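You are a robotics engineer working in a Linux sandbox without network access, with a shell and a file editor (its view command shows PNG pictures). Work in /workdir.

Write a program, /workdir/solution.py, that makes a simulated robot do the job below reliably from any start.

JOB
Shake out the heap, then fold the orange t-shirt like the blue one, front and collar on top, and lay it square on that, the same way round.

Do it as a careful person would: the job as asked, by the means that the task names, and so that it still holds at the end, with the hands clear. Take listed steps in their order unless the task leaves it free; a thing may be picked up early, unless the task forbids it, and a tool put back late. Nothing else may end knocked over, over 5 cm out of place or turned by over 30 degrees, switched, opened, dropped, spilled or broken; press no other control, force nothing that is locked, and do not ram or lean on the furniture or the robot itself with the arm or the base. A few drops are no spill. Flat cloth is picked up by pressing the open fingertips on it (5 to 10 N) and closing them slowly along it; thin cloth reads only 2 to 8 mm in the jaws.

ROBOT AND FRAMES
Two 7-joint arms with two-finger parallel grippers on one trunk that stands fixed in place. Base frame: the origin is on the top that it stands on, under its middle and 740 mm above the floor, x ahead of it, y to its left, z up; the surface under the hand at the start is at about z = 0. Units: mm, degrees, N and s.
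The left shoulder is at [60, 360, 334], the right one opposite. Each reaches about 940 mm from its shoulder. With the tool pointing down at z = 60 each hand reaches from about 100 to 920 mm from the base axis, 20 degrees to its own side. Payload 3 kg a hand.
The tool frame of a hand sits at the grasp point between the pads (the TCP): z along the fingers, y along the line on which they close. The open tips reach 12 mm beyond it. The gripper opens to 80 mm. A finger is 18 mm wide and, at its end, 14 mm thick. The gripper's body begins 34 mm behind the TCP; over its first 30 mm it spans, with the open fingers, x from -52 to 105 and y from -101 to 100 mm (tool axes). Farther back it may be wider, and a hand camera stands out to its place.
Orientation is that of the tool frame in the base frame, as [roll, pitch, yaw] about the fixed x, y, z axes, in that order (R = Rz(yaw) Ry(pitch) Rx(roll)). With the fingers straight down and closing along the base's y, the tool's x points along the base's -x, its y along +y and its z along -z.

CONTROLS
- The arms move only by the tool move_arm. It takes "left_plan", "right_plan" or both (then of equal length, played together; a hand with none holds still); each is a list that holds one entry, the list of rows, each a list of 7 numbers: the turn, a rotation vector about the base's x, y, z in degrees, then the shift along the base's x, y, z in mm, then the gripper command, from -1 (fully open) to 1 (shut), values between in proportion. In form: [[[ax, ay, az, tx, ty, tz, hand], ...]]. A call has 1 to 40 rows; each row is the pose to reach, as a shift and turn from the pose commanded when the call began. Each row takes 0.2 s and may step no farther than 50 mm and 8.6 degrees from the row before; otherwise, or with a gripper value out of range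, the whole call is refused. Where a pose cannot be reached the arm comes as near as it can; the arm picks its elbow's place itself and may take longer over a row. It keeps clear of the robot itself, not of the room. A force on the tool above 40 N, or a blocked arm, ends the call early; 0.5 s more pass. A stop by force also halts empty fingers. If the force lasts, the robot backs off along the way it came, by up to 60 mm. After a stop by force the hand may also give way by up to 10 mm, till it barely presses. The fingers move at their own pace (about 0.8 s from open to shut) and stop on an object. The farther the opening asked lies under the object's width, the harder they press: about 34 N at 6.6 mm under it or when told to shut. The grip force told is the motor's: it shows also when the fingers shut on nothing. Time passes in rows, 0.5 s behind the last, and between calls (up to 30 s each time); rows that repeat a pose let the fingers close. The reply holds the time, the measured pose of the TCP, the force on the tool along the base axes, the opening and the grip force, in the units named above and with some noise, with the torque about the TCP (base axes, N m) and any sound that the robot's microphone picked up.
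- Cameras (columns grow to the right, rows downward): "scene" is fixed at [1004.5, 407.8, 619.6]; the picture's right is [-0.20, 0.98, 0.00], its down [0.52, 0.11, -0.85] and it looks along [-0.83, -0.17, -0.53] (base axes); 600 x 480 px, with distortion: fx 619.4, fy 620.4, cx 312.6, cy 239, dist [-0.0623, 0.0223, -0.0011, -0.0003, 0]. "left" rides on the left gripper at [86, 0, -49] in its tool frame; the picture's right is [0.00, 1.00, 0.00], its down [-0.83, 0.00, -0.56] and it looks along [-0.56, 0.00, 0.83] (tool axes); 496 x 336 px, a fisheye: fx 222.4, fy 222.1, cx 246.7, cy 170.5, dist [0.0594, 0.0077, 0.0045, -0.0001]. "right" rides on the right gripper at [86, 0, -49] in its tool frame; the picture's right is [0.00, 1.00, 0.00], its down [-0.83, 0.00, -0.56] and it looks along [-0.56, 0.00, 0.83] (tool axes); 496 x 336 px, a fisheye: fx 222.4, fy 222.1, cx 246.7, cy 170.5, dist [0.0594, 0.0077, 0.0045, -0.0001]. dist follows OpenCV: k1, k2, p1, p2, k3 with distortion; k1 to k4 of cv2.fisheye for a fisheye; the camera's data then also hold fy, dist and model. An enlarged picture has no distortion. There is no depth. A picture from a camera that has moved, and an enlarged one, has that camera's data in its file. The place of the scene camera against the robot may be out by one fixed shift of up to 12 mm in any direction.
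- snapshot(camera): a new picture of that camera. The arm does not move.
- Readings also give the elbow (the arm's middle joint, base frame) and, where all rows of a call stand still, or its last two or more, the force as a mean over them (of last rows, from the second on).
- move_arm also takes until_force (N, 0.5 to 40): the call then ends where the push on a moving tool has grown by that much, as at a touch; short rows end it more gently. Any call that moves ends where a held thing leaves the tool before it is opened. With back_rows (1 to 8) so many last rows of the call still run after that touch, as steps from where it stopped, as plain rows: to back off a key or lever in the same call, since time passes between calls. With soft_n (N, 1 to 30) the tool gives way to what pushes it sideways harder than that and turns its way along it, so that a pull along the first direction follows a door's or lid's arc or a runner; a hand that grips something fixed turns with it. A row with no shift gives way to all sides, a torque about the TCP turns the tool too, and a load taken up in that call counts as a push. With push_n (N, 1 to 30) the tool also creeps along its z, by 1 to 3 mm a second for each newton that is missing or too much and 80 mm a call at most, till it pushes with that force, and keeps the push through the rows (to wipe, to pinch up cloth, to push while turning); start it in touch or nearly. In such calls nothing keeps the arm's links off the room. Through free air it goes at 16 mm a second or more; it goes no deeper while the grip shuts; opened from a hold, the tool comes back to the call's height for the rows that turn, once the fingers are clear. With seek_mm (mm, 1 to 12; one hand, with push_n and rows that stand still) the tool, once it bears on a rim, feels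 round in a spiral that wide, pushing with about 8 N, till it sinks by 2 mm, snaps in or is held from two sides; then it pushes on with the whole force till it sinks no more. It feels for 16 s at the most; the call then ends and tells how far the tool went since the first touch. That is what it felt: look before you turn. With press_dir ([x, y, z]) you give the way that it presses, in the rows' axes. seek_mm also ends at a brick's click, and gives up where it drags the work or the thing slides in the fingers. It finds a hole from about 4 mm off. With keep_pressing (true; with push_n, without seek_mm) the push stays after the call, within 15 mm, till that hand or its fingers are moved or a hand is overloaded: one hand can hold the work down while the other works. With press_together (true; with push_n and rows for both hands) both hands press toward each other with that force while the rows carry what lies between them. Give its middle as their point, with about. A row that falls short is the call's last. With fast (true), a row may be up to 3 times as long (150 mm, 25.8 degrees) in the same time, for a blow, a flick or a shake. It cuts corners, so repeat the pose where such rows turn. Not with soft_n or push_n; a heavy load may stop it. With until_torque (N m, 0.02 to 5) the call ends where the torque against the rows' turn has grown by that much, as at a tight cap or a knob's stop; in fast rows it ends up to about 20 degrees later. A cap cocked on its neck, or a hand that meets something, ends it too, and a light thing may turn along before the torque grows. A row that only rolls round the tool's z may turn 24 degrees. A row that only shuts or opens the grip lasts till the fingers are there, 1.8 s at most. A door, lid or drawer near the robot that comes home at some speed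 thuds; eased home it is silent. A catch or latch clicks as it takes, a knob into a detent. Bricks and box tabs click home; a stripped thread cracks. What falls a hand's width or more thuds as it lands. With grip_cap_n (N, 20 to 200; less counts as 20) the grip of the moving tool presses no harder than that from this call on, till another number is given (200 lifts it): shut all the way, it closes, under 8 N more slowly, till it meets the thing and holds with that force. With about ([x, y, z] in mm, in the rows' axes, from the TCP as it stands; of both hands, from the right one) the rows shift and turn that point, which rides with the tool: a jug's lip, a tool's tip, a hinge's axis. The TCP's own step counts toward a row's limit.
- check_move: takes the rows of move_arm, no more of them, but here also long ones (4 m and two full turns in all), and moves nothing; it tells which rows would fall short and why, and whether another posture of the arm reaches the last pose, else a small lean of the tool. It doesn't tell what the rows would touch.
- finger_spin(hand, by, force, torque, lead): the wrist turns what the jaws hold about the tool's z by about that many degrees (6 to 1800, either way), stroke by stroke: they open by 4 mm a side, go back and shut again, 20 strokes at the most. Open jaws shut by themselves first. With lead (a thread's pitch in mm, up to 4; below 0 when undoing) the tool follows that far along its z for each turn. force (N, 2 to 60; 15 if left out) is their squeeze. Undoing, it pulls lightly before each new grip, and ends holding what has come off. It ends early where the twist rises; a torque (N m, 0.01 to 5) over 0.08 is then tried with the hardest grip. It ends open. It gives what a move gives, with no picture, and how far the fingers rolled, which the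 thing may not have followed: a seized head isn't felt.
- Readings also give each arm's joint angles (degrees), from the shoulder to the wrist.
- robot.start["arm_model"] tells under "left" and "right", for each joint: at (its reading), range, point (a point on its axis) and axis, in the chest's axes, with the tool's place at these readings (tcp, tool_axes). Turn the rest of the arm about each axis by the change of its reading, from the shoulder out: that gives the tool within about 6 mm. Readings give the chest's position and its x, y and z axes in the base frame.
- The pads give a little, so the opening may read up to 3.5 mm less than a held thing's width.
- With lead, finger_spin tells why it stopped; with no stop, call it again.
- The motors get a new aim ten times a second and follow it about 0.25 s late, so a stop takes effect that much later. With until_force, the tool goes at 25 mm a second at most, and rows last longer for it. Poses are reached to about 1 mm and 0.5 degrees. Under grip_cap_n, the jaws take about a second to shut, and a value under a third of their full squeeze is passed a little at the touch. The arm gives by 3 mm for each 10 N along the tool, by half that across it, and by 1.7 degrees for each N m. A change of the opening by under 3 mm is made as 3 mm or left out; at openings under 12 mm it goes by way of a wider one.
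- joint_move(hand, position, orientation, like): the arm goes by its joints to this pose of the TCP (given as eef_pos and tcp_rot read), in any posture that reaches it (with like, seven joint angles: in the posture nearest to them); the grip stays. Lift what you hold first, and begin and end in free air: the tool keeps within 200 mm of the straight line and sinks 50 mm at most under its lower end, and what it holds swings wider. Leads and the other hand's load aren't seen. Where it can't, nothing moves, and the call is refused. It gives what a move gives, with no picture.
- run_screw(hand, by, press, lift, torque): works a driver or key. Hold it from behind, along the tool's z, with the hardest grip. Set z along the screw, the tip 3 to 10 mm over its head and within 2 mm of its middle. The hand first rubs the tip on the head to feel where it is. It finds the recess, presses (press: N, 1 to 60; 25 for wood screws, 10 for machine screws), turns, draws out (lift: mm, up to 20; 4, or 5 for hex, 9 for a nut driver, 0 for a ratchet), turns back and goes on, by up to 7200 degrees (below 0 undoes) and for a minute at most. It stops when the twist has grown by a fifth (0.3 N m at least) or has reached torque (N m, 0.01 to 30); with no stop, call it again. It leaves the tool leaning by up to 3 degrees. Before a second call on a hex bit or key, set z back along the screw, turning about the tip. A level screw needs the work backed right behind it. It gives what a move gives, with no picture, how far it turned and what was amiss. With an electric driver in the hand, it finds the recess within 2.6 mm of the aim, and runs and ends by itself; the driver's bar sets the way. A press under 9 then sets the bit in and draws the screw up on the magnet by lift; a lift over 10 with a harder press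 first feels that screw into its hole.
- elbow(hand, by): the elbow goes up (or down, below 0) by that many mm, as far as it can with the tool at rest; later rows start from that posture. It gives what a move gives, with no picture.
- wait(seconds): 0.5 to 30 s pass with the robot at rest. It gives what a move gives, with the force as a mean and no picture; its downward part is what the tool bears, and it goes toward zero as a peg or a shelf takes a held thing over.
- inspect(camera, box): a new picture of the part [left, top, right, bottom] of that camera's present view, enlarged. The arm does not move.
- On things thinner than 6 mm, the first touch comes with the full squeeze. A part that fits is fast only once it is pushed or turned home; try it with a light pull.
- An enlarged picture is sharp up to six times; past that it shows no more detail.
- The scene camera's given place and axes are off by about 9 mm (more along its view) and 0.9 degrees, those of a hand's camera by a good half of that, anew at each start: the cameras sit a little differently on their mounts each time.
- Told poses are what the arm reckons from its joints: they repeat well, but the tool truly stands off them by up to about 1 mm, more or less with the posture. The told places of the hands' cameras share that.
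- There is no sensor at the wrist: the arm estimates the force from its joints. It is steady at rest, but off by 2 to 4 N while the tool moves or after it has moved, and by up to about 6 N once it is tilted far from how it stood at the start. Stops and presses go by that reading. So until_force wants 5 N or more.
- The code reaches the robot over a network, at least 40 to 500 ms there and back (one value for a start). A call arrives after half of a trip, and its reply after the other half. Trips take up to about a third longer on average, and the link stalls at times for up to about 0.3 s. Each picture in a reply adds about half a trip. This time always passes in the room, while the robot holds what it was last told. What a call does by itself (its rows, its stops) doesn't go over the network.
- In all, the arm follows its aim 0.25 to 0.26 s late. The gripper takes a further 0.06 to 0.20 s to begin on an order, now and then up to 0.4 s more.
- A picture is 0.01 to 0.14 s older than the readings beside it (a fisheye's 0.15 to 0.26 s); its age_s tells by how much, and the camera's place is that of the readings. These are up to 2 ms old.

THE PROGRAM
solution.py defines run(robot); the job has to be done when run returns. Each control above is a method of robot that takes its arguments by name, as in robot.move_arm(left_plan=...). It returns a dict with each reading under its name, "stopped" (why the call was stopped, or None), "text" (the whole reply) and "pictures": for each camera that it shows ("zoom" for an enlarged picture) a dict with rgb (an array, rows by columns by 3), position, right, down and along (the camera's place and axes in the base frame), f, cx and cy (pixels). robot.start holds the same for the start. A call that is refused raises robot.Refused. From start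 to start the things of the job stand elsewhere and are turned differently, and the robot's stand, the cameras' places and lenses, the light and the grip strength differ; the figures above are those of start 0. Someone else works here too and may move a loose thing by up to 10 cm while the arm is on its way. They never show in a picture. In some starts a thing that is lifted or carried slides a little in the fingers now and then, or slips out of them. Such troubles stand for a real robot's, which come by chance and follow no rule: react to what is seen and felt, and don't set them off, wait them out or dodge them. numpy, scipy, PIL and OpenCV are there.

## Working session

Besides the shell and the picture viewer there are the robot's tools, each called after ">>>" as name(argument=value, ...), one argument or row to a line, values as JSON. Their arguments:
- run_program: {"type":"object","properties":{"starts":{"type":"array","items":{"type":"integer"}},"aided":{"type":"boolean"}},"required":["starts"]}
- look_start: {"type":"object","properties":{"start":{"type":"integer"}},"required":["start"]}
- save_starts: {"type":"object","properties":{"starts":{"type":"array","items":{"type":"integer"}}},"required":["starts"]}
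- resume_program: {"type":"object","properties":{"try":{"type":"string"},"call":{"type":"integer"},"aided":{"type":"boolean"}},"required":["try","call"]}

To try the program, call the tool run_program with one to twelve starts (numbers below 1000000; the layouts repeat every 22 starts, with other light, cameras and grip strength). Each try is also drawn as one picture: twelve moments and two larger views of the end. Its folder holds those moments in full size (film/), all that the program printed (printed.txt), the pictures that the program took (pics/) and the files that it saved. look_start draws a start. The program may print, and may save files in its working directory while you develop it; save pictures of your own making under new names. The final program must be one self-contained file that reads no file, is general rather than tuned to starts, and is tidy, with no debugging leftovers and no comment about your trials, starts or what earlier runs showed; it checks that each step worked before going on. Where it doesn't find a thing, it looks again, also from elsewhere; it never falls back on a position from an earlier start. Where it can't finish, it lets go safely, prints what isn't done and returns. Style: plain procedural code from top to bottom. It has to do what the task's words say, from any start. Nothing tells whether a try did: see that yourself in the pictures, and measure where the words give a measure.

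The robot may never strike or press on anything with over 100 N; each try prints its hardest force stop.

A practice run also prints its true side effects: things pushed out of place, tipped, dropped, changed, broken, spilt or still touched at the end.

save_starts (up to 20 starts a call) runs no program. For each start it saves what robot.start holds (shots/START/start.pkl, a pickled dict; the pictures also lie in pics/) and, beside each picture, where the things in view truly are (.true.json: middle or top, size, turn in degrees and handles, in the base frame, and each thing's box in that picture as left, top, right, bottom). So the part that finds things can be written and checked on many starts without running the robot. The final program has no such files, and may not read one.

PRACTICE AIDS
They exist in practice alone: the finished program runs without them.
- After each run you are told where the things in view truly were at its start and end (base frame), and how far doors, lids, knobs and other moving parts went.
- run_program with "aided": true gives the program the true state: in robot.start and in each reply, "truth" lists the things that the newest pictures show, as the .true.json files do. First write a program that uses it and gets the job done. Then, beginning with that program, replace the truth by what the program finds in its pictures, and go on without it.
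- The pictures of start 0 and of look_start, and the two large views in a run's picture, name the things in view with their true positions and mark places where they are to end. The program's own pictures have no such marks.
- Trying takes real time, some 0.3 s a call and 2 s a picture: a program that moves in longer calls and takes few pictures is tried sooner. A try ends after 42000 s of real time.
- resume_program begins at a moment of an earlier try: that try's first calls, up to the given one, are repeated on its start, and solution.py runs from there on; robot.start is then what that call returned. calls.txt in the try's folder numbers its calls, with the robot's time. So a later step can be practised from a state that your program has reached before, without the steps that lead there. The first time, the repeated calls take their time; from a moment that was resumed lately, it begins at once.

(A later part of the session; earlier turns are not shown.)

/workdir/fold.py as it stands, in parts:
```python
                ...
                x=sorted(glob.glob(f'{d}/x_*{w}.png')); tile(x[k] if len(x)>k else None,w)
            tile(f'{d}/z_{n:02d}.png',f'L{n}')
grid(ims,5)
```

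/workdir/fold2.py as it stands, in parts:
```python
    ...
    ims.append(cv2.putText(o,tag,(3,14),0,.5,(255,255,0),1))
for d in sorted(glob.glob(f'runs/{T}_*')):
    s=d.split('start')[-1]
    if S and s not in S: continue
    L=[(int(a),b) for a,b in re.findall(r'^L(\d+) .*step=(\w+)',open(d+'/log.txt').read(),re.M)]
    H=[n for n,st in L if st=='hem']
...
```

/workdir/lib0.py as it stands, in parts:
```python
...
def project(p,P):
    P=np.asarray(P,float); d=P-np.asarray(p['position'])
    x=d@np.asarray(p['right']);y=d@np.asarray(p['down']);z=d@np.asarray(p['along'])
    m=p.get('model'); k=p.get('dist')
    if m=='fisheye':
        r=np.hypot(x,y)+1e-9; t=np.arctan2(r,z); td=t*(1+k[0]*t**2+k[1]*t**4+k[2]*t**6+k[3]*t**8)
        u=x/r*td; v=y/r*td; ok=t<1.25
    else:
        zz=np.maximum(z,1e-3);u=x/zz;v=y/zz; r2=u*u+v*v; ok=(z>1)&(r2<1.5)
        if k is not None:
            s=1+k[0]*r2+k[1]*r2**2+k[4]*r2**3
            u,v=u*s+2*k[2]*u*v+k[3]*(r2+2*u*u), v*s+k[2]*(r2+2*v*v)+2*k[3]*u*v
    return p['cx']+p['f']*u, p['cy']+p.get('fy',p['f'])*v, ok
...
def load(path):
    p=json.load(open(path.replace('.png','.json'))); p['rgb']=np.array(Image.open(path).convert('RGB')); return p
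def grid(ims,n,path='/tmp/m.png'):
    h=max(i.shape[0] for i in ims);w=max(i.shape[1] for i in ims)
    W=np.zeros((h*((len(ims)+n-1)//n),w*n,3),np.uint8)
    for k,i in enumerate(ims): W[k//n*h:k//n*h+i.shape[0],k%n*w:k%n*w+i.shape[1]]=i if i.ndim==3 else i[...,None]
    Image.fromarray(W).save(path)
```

View /tmp/m.png

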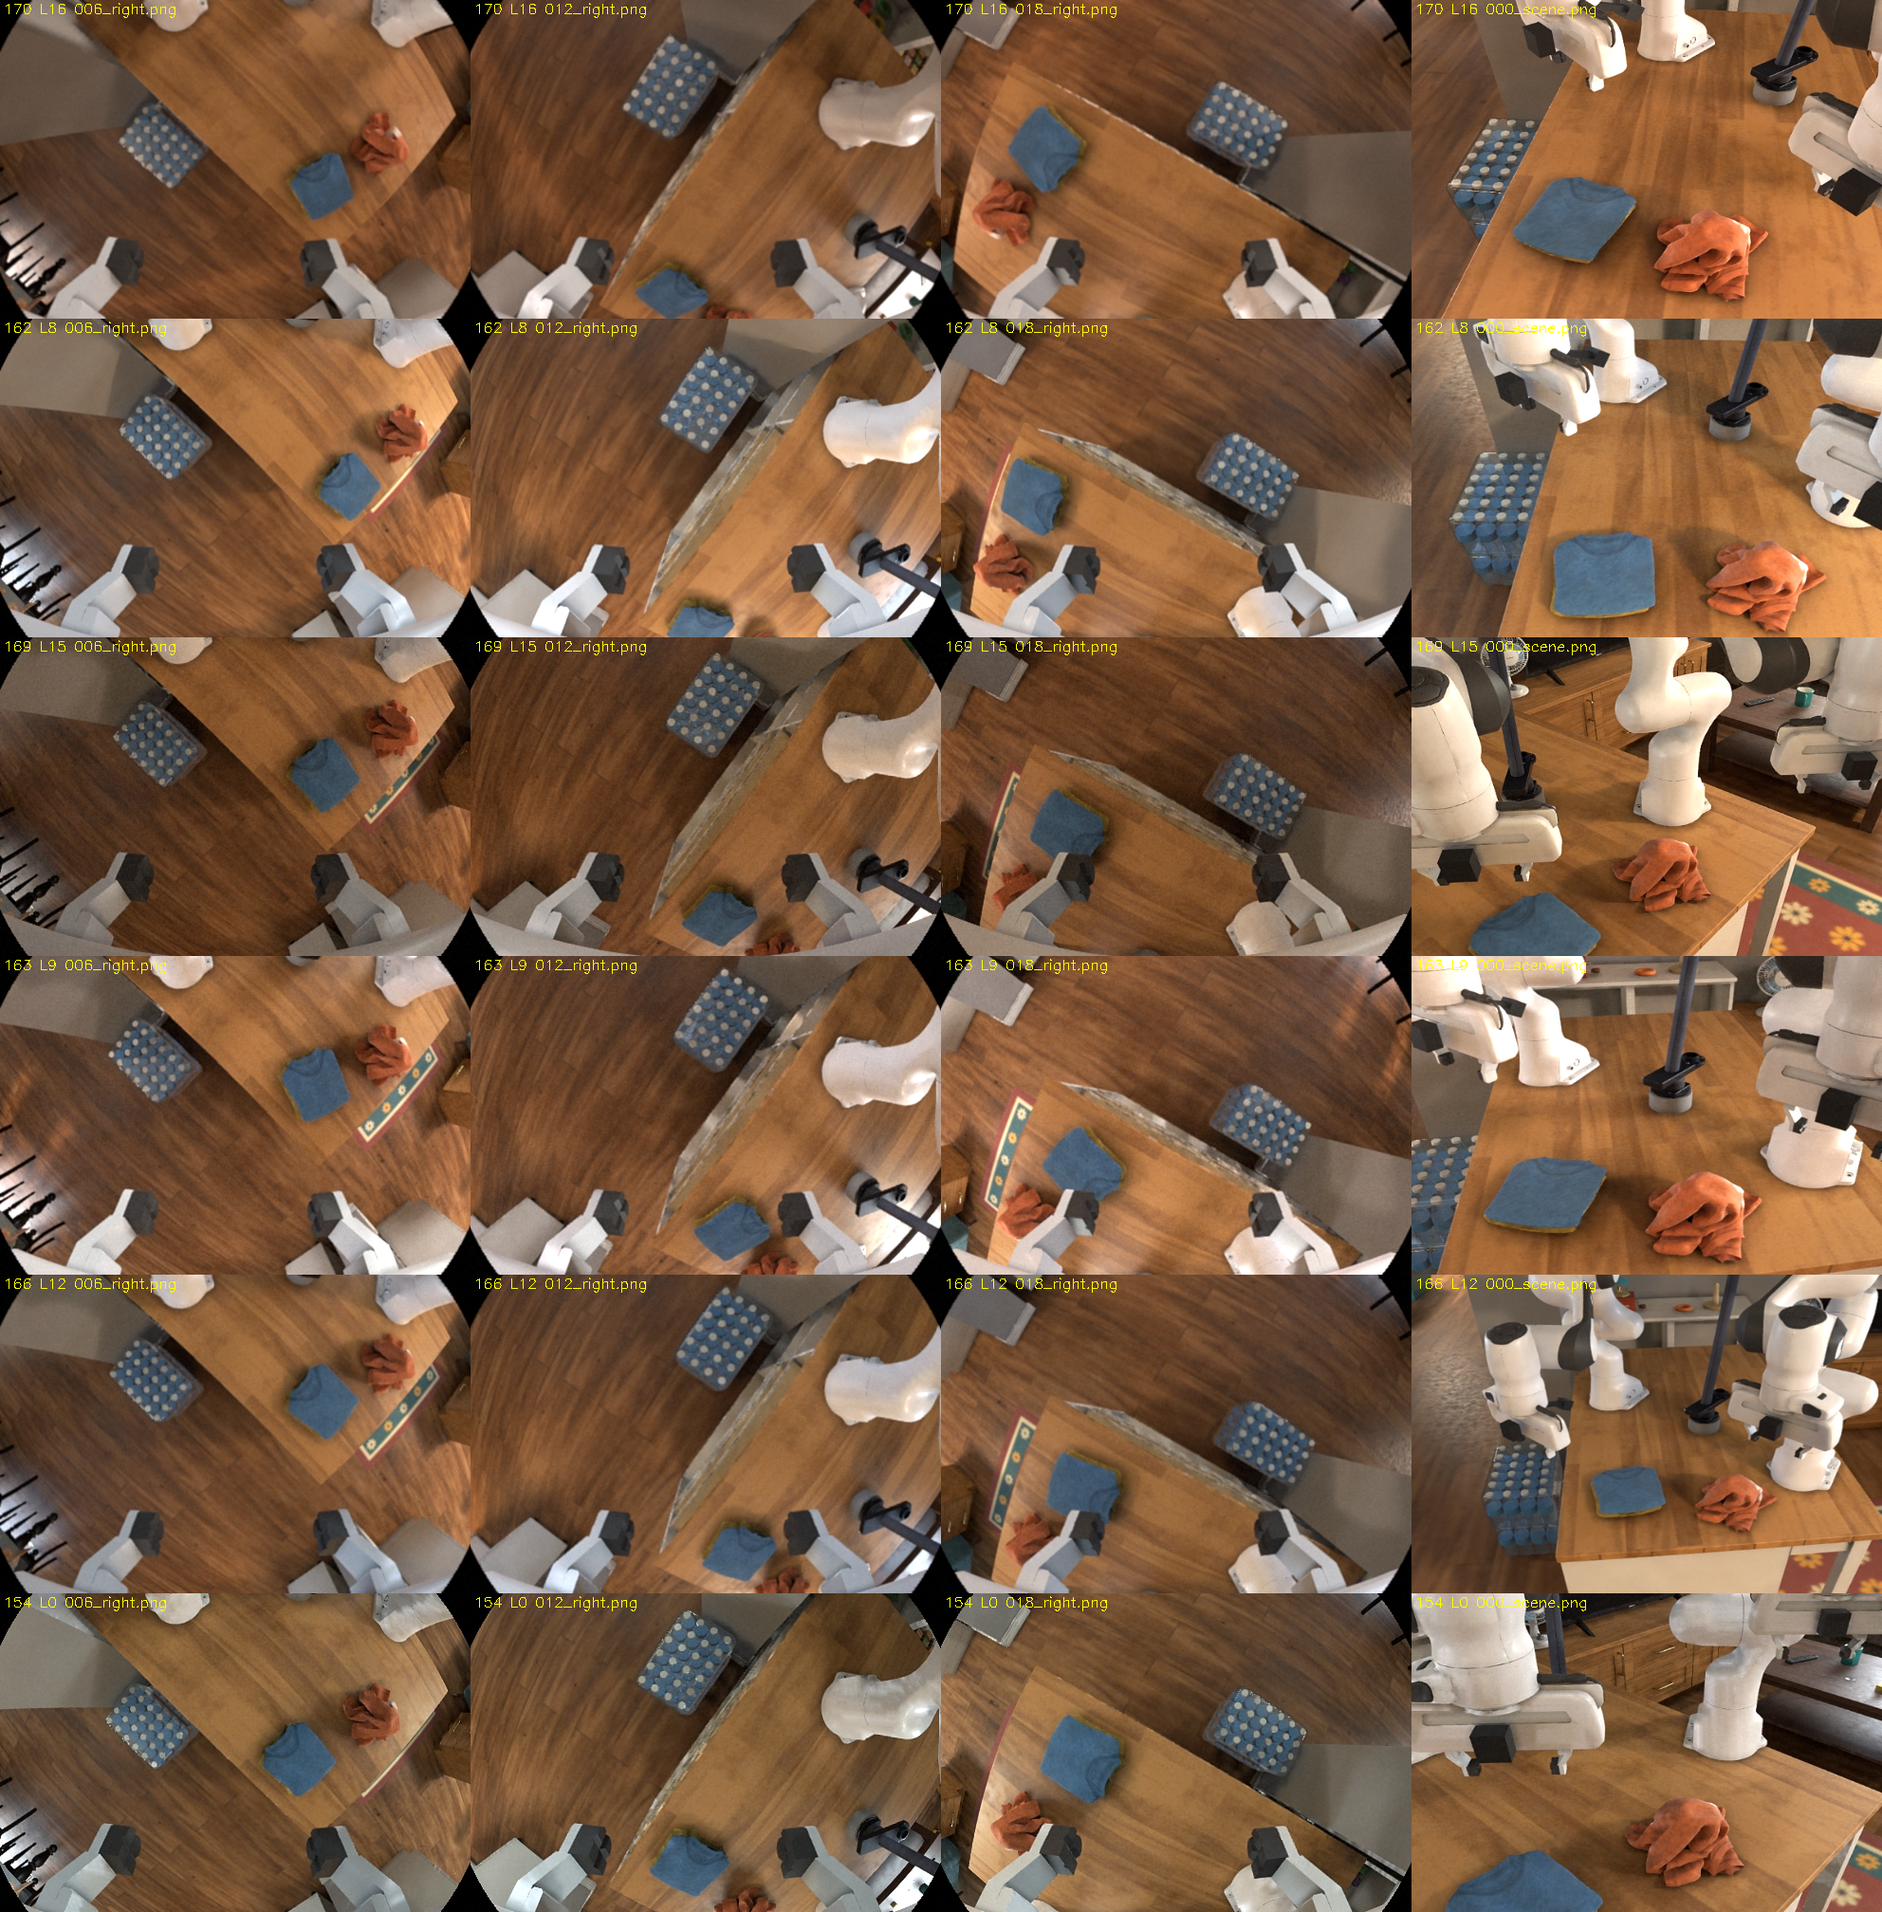

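```bash
cd /workdir && grep -B6 "blocked" runs/036_start16[29]/log.txt | cut -c1-220; grep -h "elbow off" runs/03[4-6]*/log.txt | cut -c1-170 | head -40; grep -il "blocked" runs/*/log.txt
```

```text
runs/036_start162/log.txt-L2 t=62 c=29 real=361 step=line mid (299,173) area 20 print 0 whole False held ['left']
runs/036_start162/log.txt-L3 t=70 c=33 real=408 step=line mid (298,176) area 21 print 0 whole False held []
runs/036_start162/log.txt-   pinch t=83 c=37 r[267, 92, 15, 90, 0, 0] op 4.4 [z15.8 F0 4.4]
runs/036_start162/log.txt-   laid line (300,90)@90 t=94 c=40 r[300, -180, 150, 90, 4, 1] op 4.0
runs/036_start162/log.txt-L4 t=98 c=43 real=656 step=line mid (299,-17) area 47 print 0 whole True held ['right']
runs/036_start162/log.txt-   pinch t=111 c=47 l[330, 140, 14, -90, 0, 0] op 4.4 [z15.3 F0 4.4]
runs/036_start162/log.txt:step broken off: stopped in row 4 (right hand): the arm was blocked; the commanded pose is now the measured one
--
runs/036_start162/log.txt-   fit 79 0.74 (410,-83)@-21
runs/036_start162/log.txt-   fit 78 0.55 (378,181)@36
runs/036_start162/log.txt-   pinch t=297 c=128 l[375, 138, 15, -90, 0, 0] op 4.0 [z15.8 F-1 4.0]
runs/036_start162/log.txt-   laid line (270,-41)@-105 t=307 c=131 l[340, 220, 150, -105, 2, 0] op 3.6
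runs/036_start162/log.txt-L11 t=311 c=134 real=2155 step=line mid (287,66) area 42 print 0 whole False held ['left']
runs/036_start162/log.txt-   pinch t=323 c=138 r[220, -107, 15, 90, 0, 0] op 4.0 [z15.9 F-2 4.0]
runs/036_start162/log.txt:step broken off: stopped in row 8 (right hand): the arm was blocked (forearm on something outside); the commanded pose is now the measured one
--
runs/036_start169/log.txt-L2 t=55 c=29 real=347 step=line mid (273,188) area 22 print 0 whole False held ['left']
runs/036_start169/log.txt-L3 t=67 c=33 real=447 step=line mid (271,190) area 23 print 0 whole False held []
runs/036_start169/log.txt-   pinch t=78 c=37 r[194, 118, 16, 75, 2, 8] op 4.1 [z16.7 F2 4.1]
runs/036_start169/log.txt-   laid line (265,68)@98 t=87 c=40 r[300, -200, 150, 98, 8, 2] op 4.1
runs/036_start169/log.txt-L4 t=90 c=43 real=690 step=line mid (276,-43) area 44 print 0 whole False held ['right']
runs/036_start169/log.txt-   pinch t=102 c=47 l[233, 120, 14, -90, 0, 0] op 3.9 [z15.4 F2 3.9]
runs/036_start169/log.txt:step broken off: stopped in row 6 (right hand): the arm was blocked (forearm on something outside); the commanded pose is now the measured one
   elbow off left 143 [269.0, -68.0, 535.0, -112.0, 0.0, 0.0, 0.0] [-10.9, -31.2, 54.8, 102.9, 25.3, 95.9, -70.1]
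   elbow off left 259 [290.0, 115.0, 155.0, -90.0, 0.0, 0.0, 34.0] [-67.9, 48.2, 102.2, 162.1, -64.1, 53.9, 0.4]
   elbow off left 140 [315.0, 184.0, 405.0, -90.0, 0.0, 0.0, 0.0] [2.2, -51.6, 24.1, 147.6, 19.0, 81.8, -75.2]
   elbow off left 131 [285.0, 175.0, 405.0, -82.0, 19.0, -4.0, 0.0] [69.8, -41.9, -27.5, 139.9, -5.6, 95.0, -31.1]
   elbow off left 157 [269.0, -68.0, 535.0, -112.0, 0.0, 0.0, 0.0] [-14.4, -33.6, 56.4, 102.2, 27.2, 97.4, -71.6]
runs/019_start24/log.txt
runs/019_start25/log.txt
runs/019_start27/log.txt
runs/019_start31/log.txt
runs/019_start34/log.txt
runs/019_start36/log.txt
runs/019_start41/log.txt
runs/034_start100/log.txt
runs/036_start162/log.txt
runs/036_start169/log.txt
```

```bash
cd /workdir && python3 - <<'E'
from lib0 import *
import glob
# reproject the right camera's views on vertical planes is overkill: draw top views at z=0 and z=-740 in table axes
ims=[]
for s in (170,162,163):
    for f in sorted(glob.glob(f'runs/036_start{s}/pics/*_right.png'))[1:4]:
        p=load(f); a,b=np.meshgrid(np.arange(300,-700,-2.5),np.arange(100,1100,2.5),indexing='ij')
        P=(a-1j*b)*np.exp(1j*np.pi/4)
        u,v,ok=project(p,np.stack([P.real,P.imag,0*a],-1)); im=cv2.remap(p['rgb'],np.where(ok,u,-9).astype('f4'),np.where(ok,v,-9).astype('f4'),cv2.INTER_LINEAR)
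        im=np.clip(im*1.6,0,255).astype('u1'); im[(a%100==0)&(b%10==0)]=255; im[(b%100==0)&(a%10==0)]=255
        c=(p['position'][0]+1j*p['position'][1])/np.exp(1j*np.pi/4); cv2.circle(im,(int((-c.imag-100)/2.5),int((300-c.real)/2.5)),4,(0,255,0),-1)
        cv2.circle(im,(int((297-100)/2.5),int((300+212)/2.5)),4,(255,0,0),-1)
        ims.append(cv2.putText(im,f'{s} a 300..-700 down, b 100..1100',(3,14),0,.5,(255,255,0),1))
grid(ims,3)
E
```

```text
(no output)
```

View /tmp/m.png

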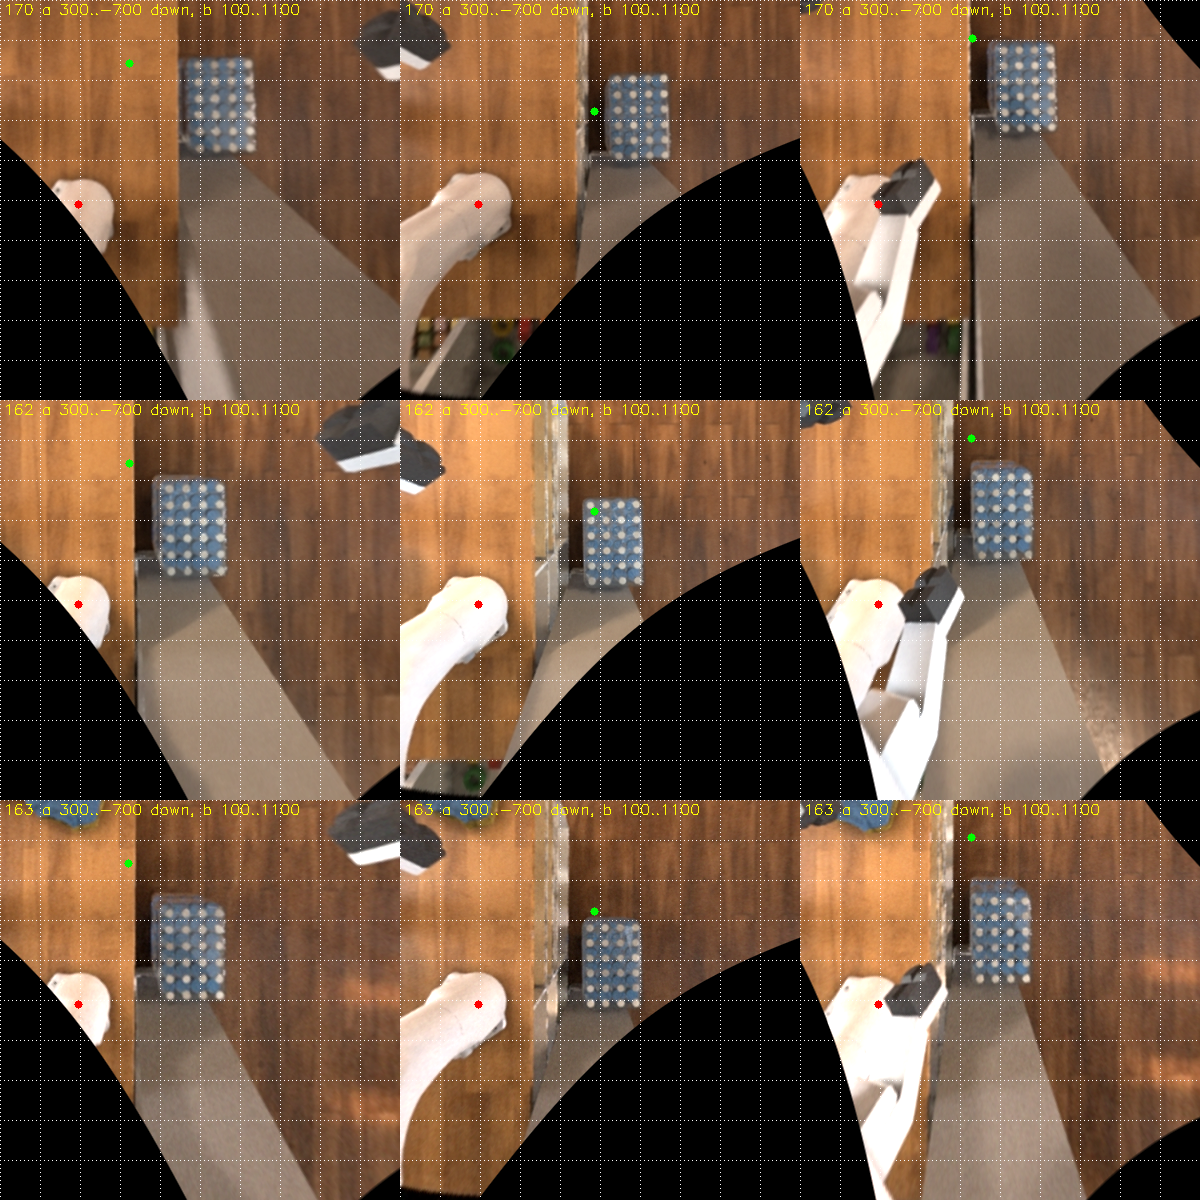

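```bash
cd /workdir && cat > fold3.py <<'E'
# fold3.py <try> [starts] [size]: every look from the half fold on, and the zooms
from lib0 import *
import sys,glob,re,os
T=sys.argv[1]; S=sys.argv[2].split(',') if len(sys.argv)>2 and sys.argv[2] else None; N=int(sys.argv[3]) if len(sys.argv)>3 else 260; W=int(sys.argv[4]) if len(sys.argv)>4 else 7
ims=[]
def tile(f,tag,crop=0):
    o=np.zeros((N,N,3),'u1'); i=np.array(Image.open(f).convert('RGB'))
    if crop: i=i[crop:-crop,crop:-crop]
    k=N/max(i.shape[:2]); i=cv2.resize(i,None,fx=k,fy=k,interpolation=cv2.INTER_AREA if k<1 else cv2.INTER_CUBIC); o[:i.shape[0],:i.shape[1]]=i[:N,:N]
    return cv2.putText(o,tag,(3,14),0,.5,(255,255,0),1)
for d in sorted(glob.glob(f'runs/{T}_*')):
    s=d.split('start')[-1]
    if S and s not in S: continue
    L=[(int(a),b) for a,b in re.findall(r'^L(\d+) .*step=(\w+)',open(d+'/log.txt').read(),re.M)]; r=[]
    for n,st in L:
        if os.path.exists(f'{d}/z_{n:02d}.png'): r.append(tile(f'{d}/z_{n:02d}.png',f'{s} z{n} {st}'))
        elif st in('half','sleeve','folded','carried'): r.append(tile(f'{d}/v_{n:02d}.png',f'{s} L{n} {st}',55))
    r=r[:W]
    if r: ims+=r+[np.zeros((N,N,3),'u1')]*(-len(r)%W)
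grid(ims,W)
E
python3 fold3.py 036 "" 300 5
```

```text
(no output)
```

View /tmp/m.png

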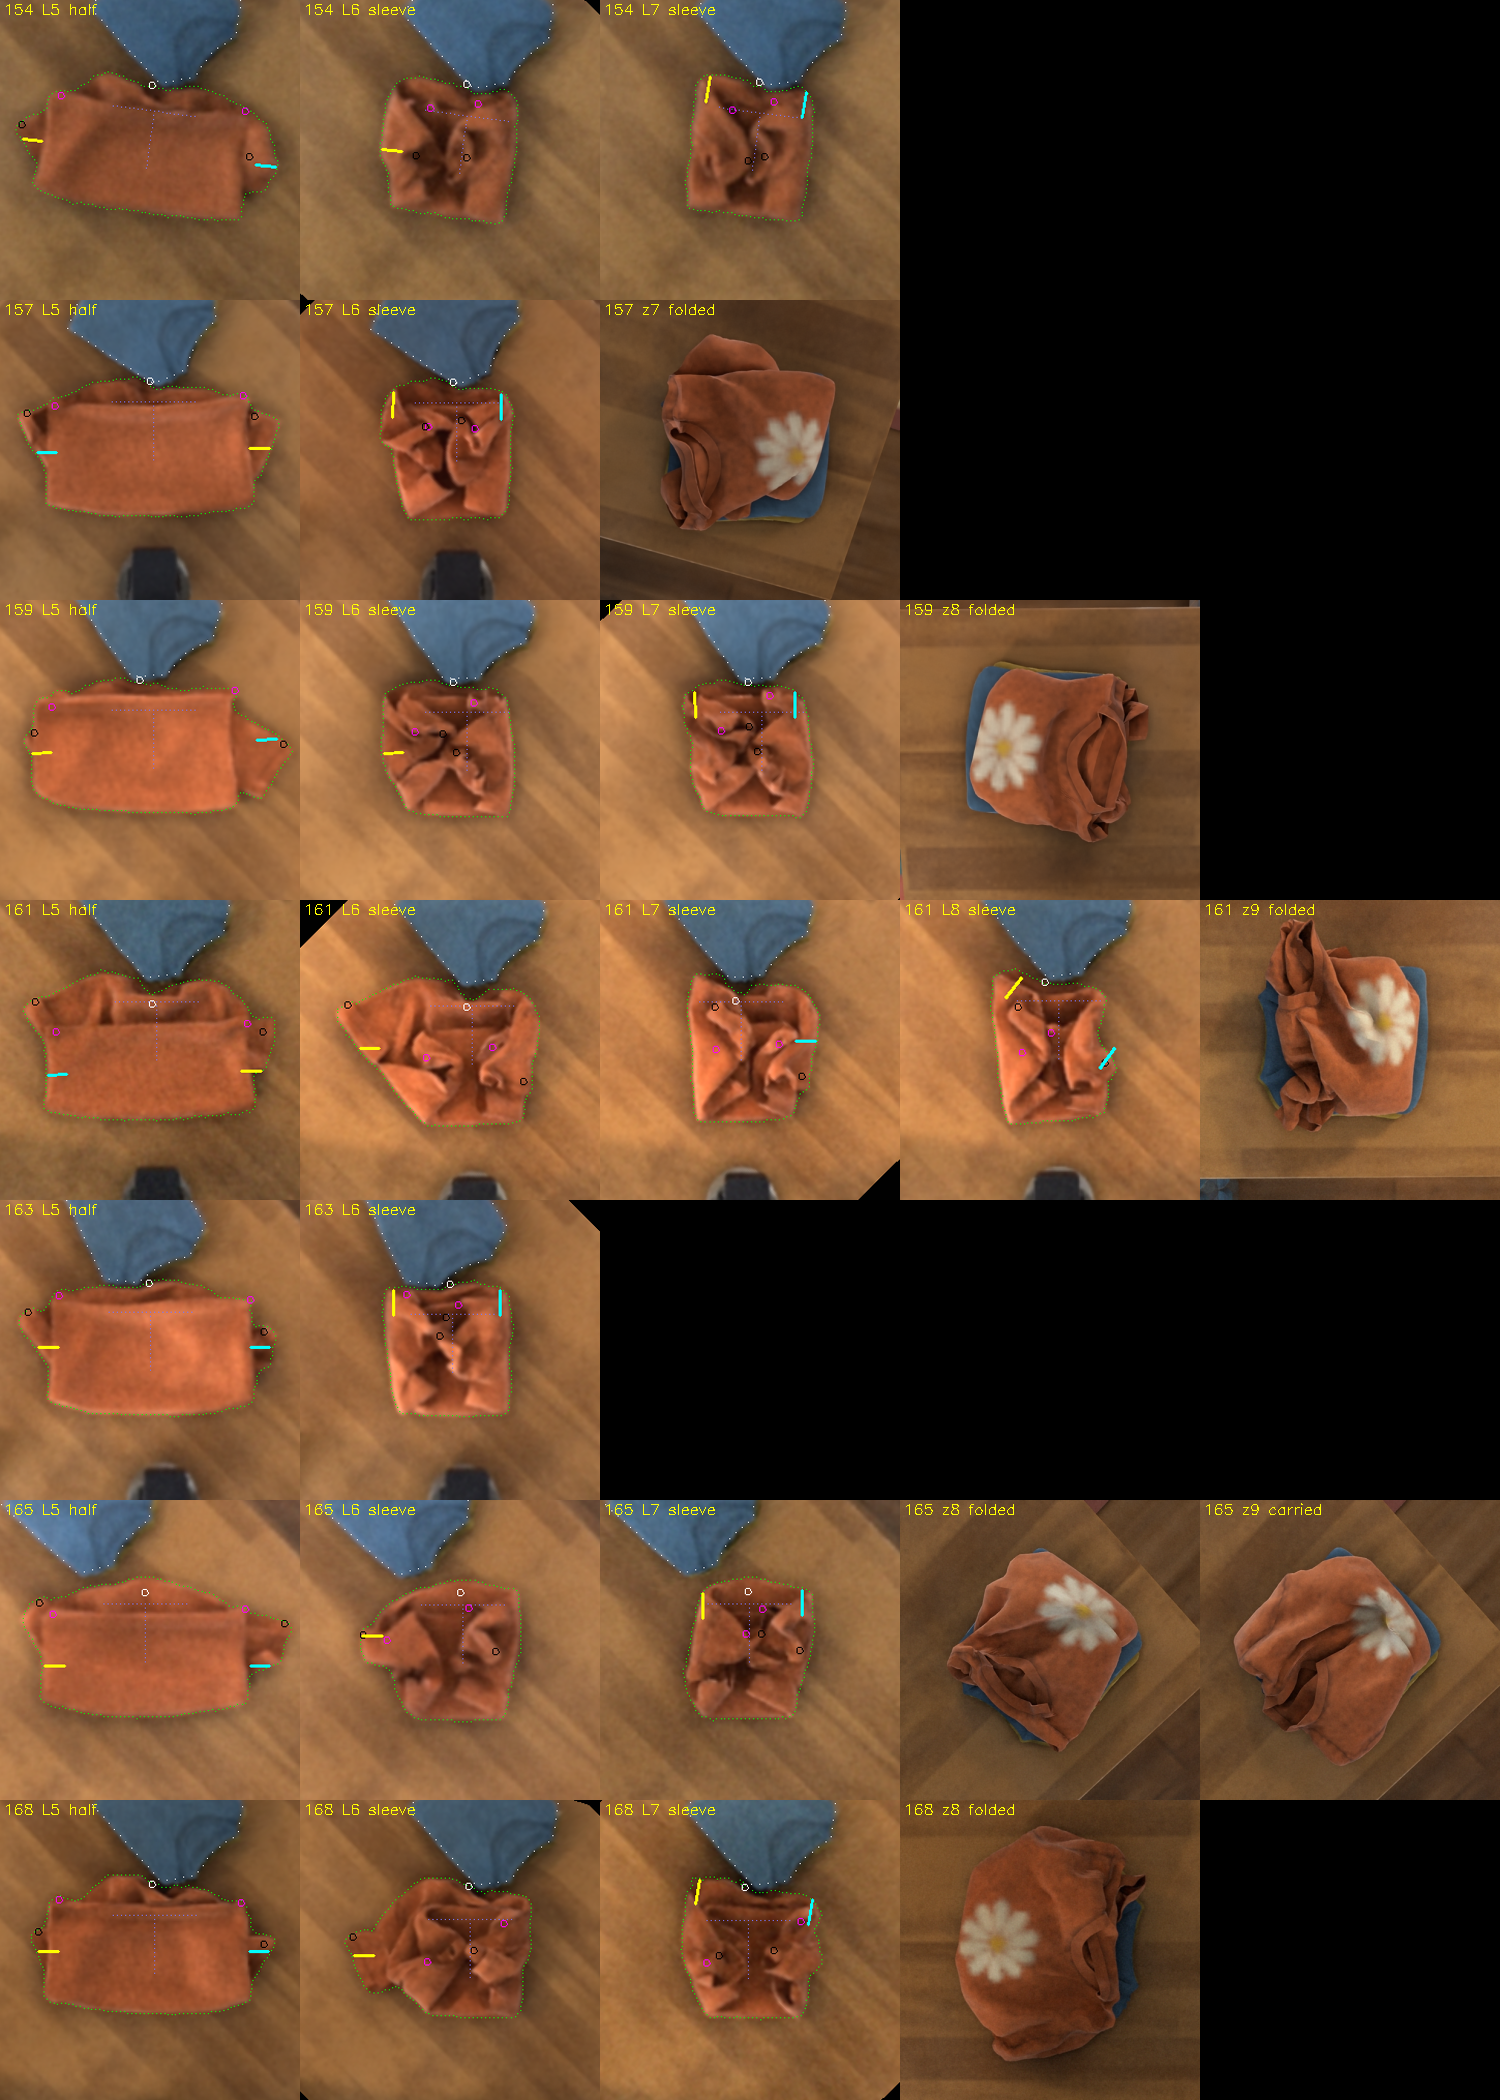

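```bash
cd /workdir && wc -l dev/parts/*.py
```

```text
  117 dev/parts/1_head.py
  186 dev/parts/2_arms.py
  357 dev/parts/3_sight.py
  147 dev/parts/4_cloth.py
  186 dev/parts/5_spread.py
  196 dev/parts/6_fold.py
 1189 total
```

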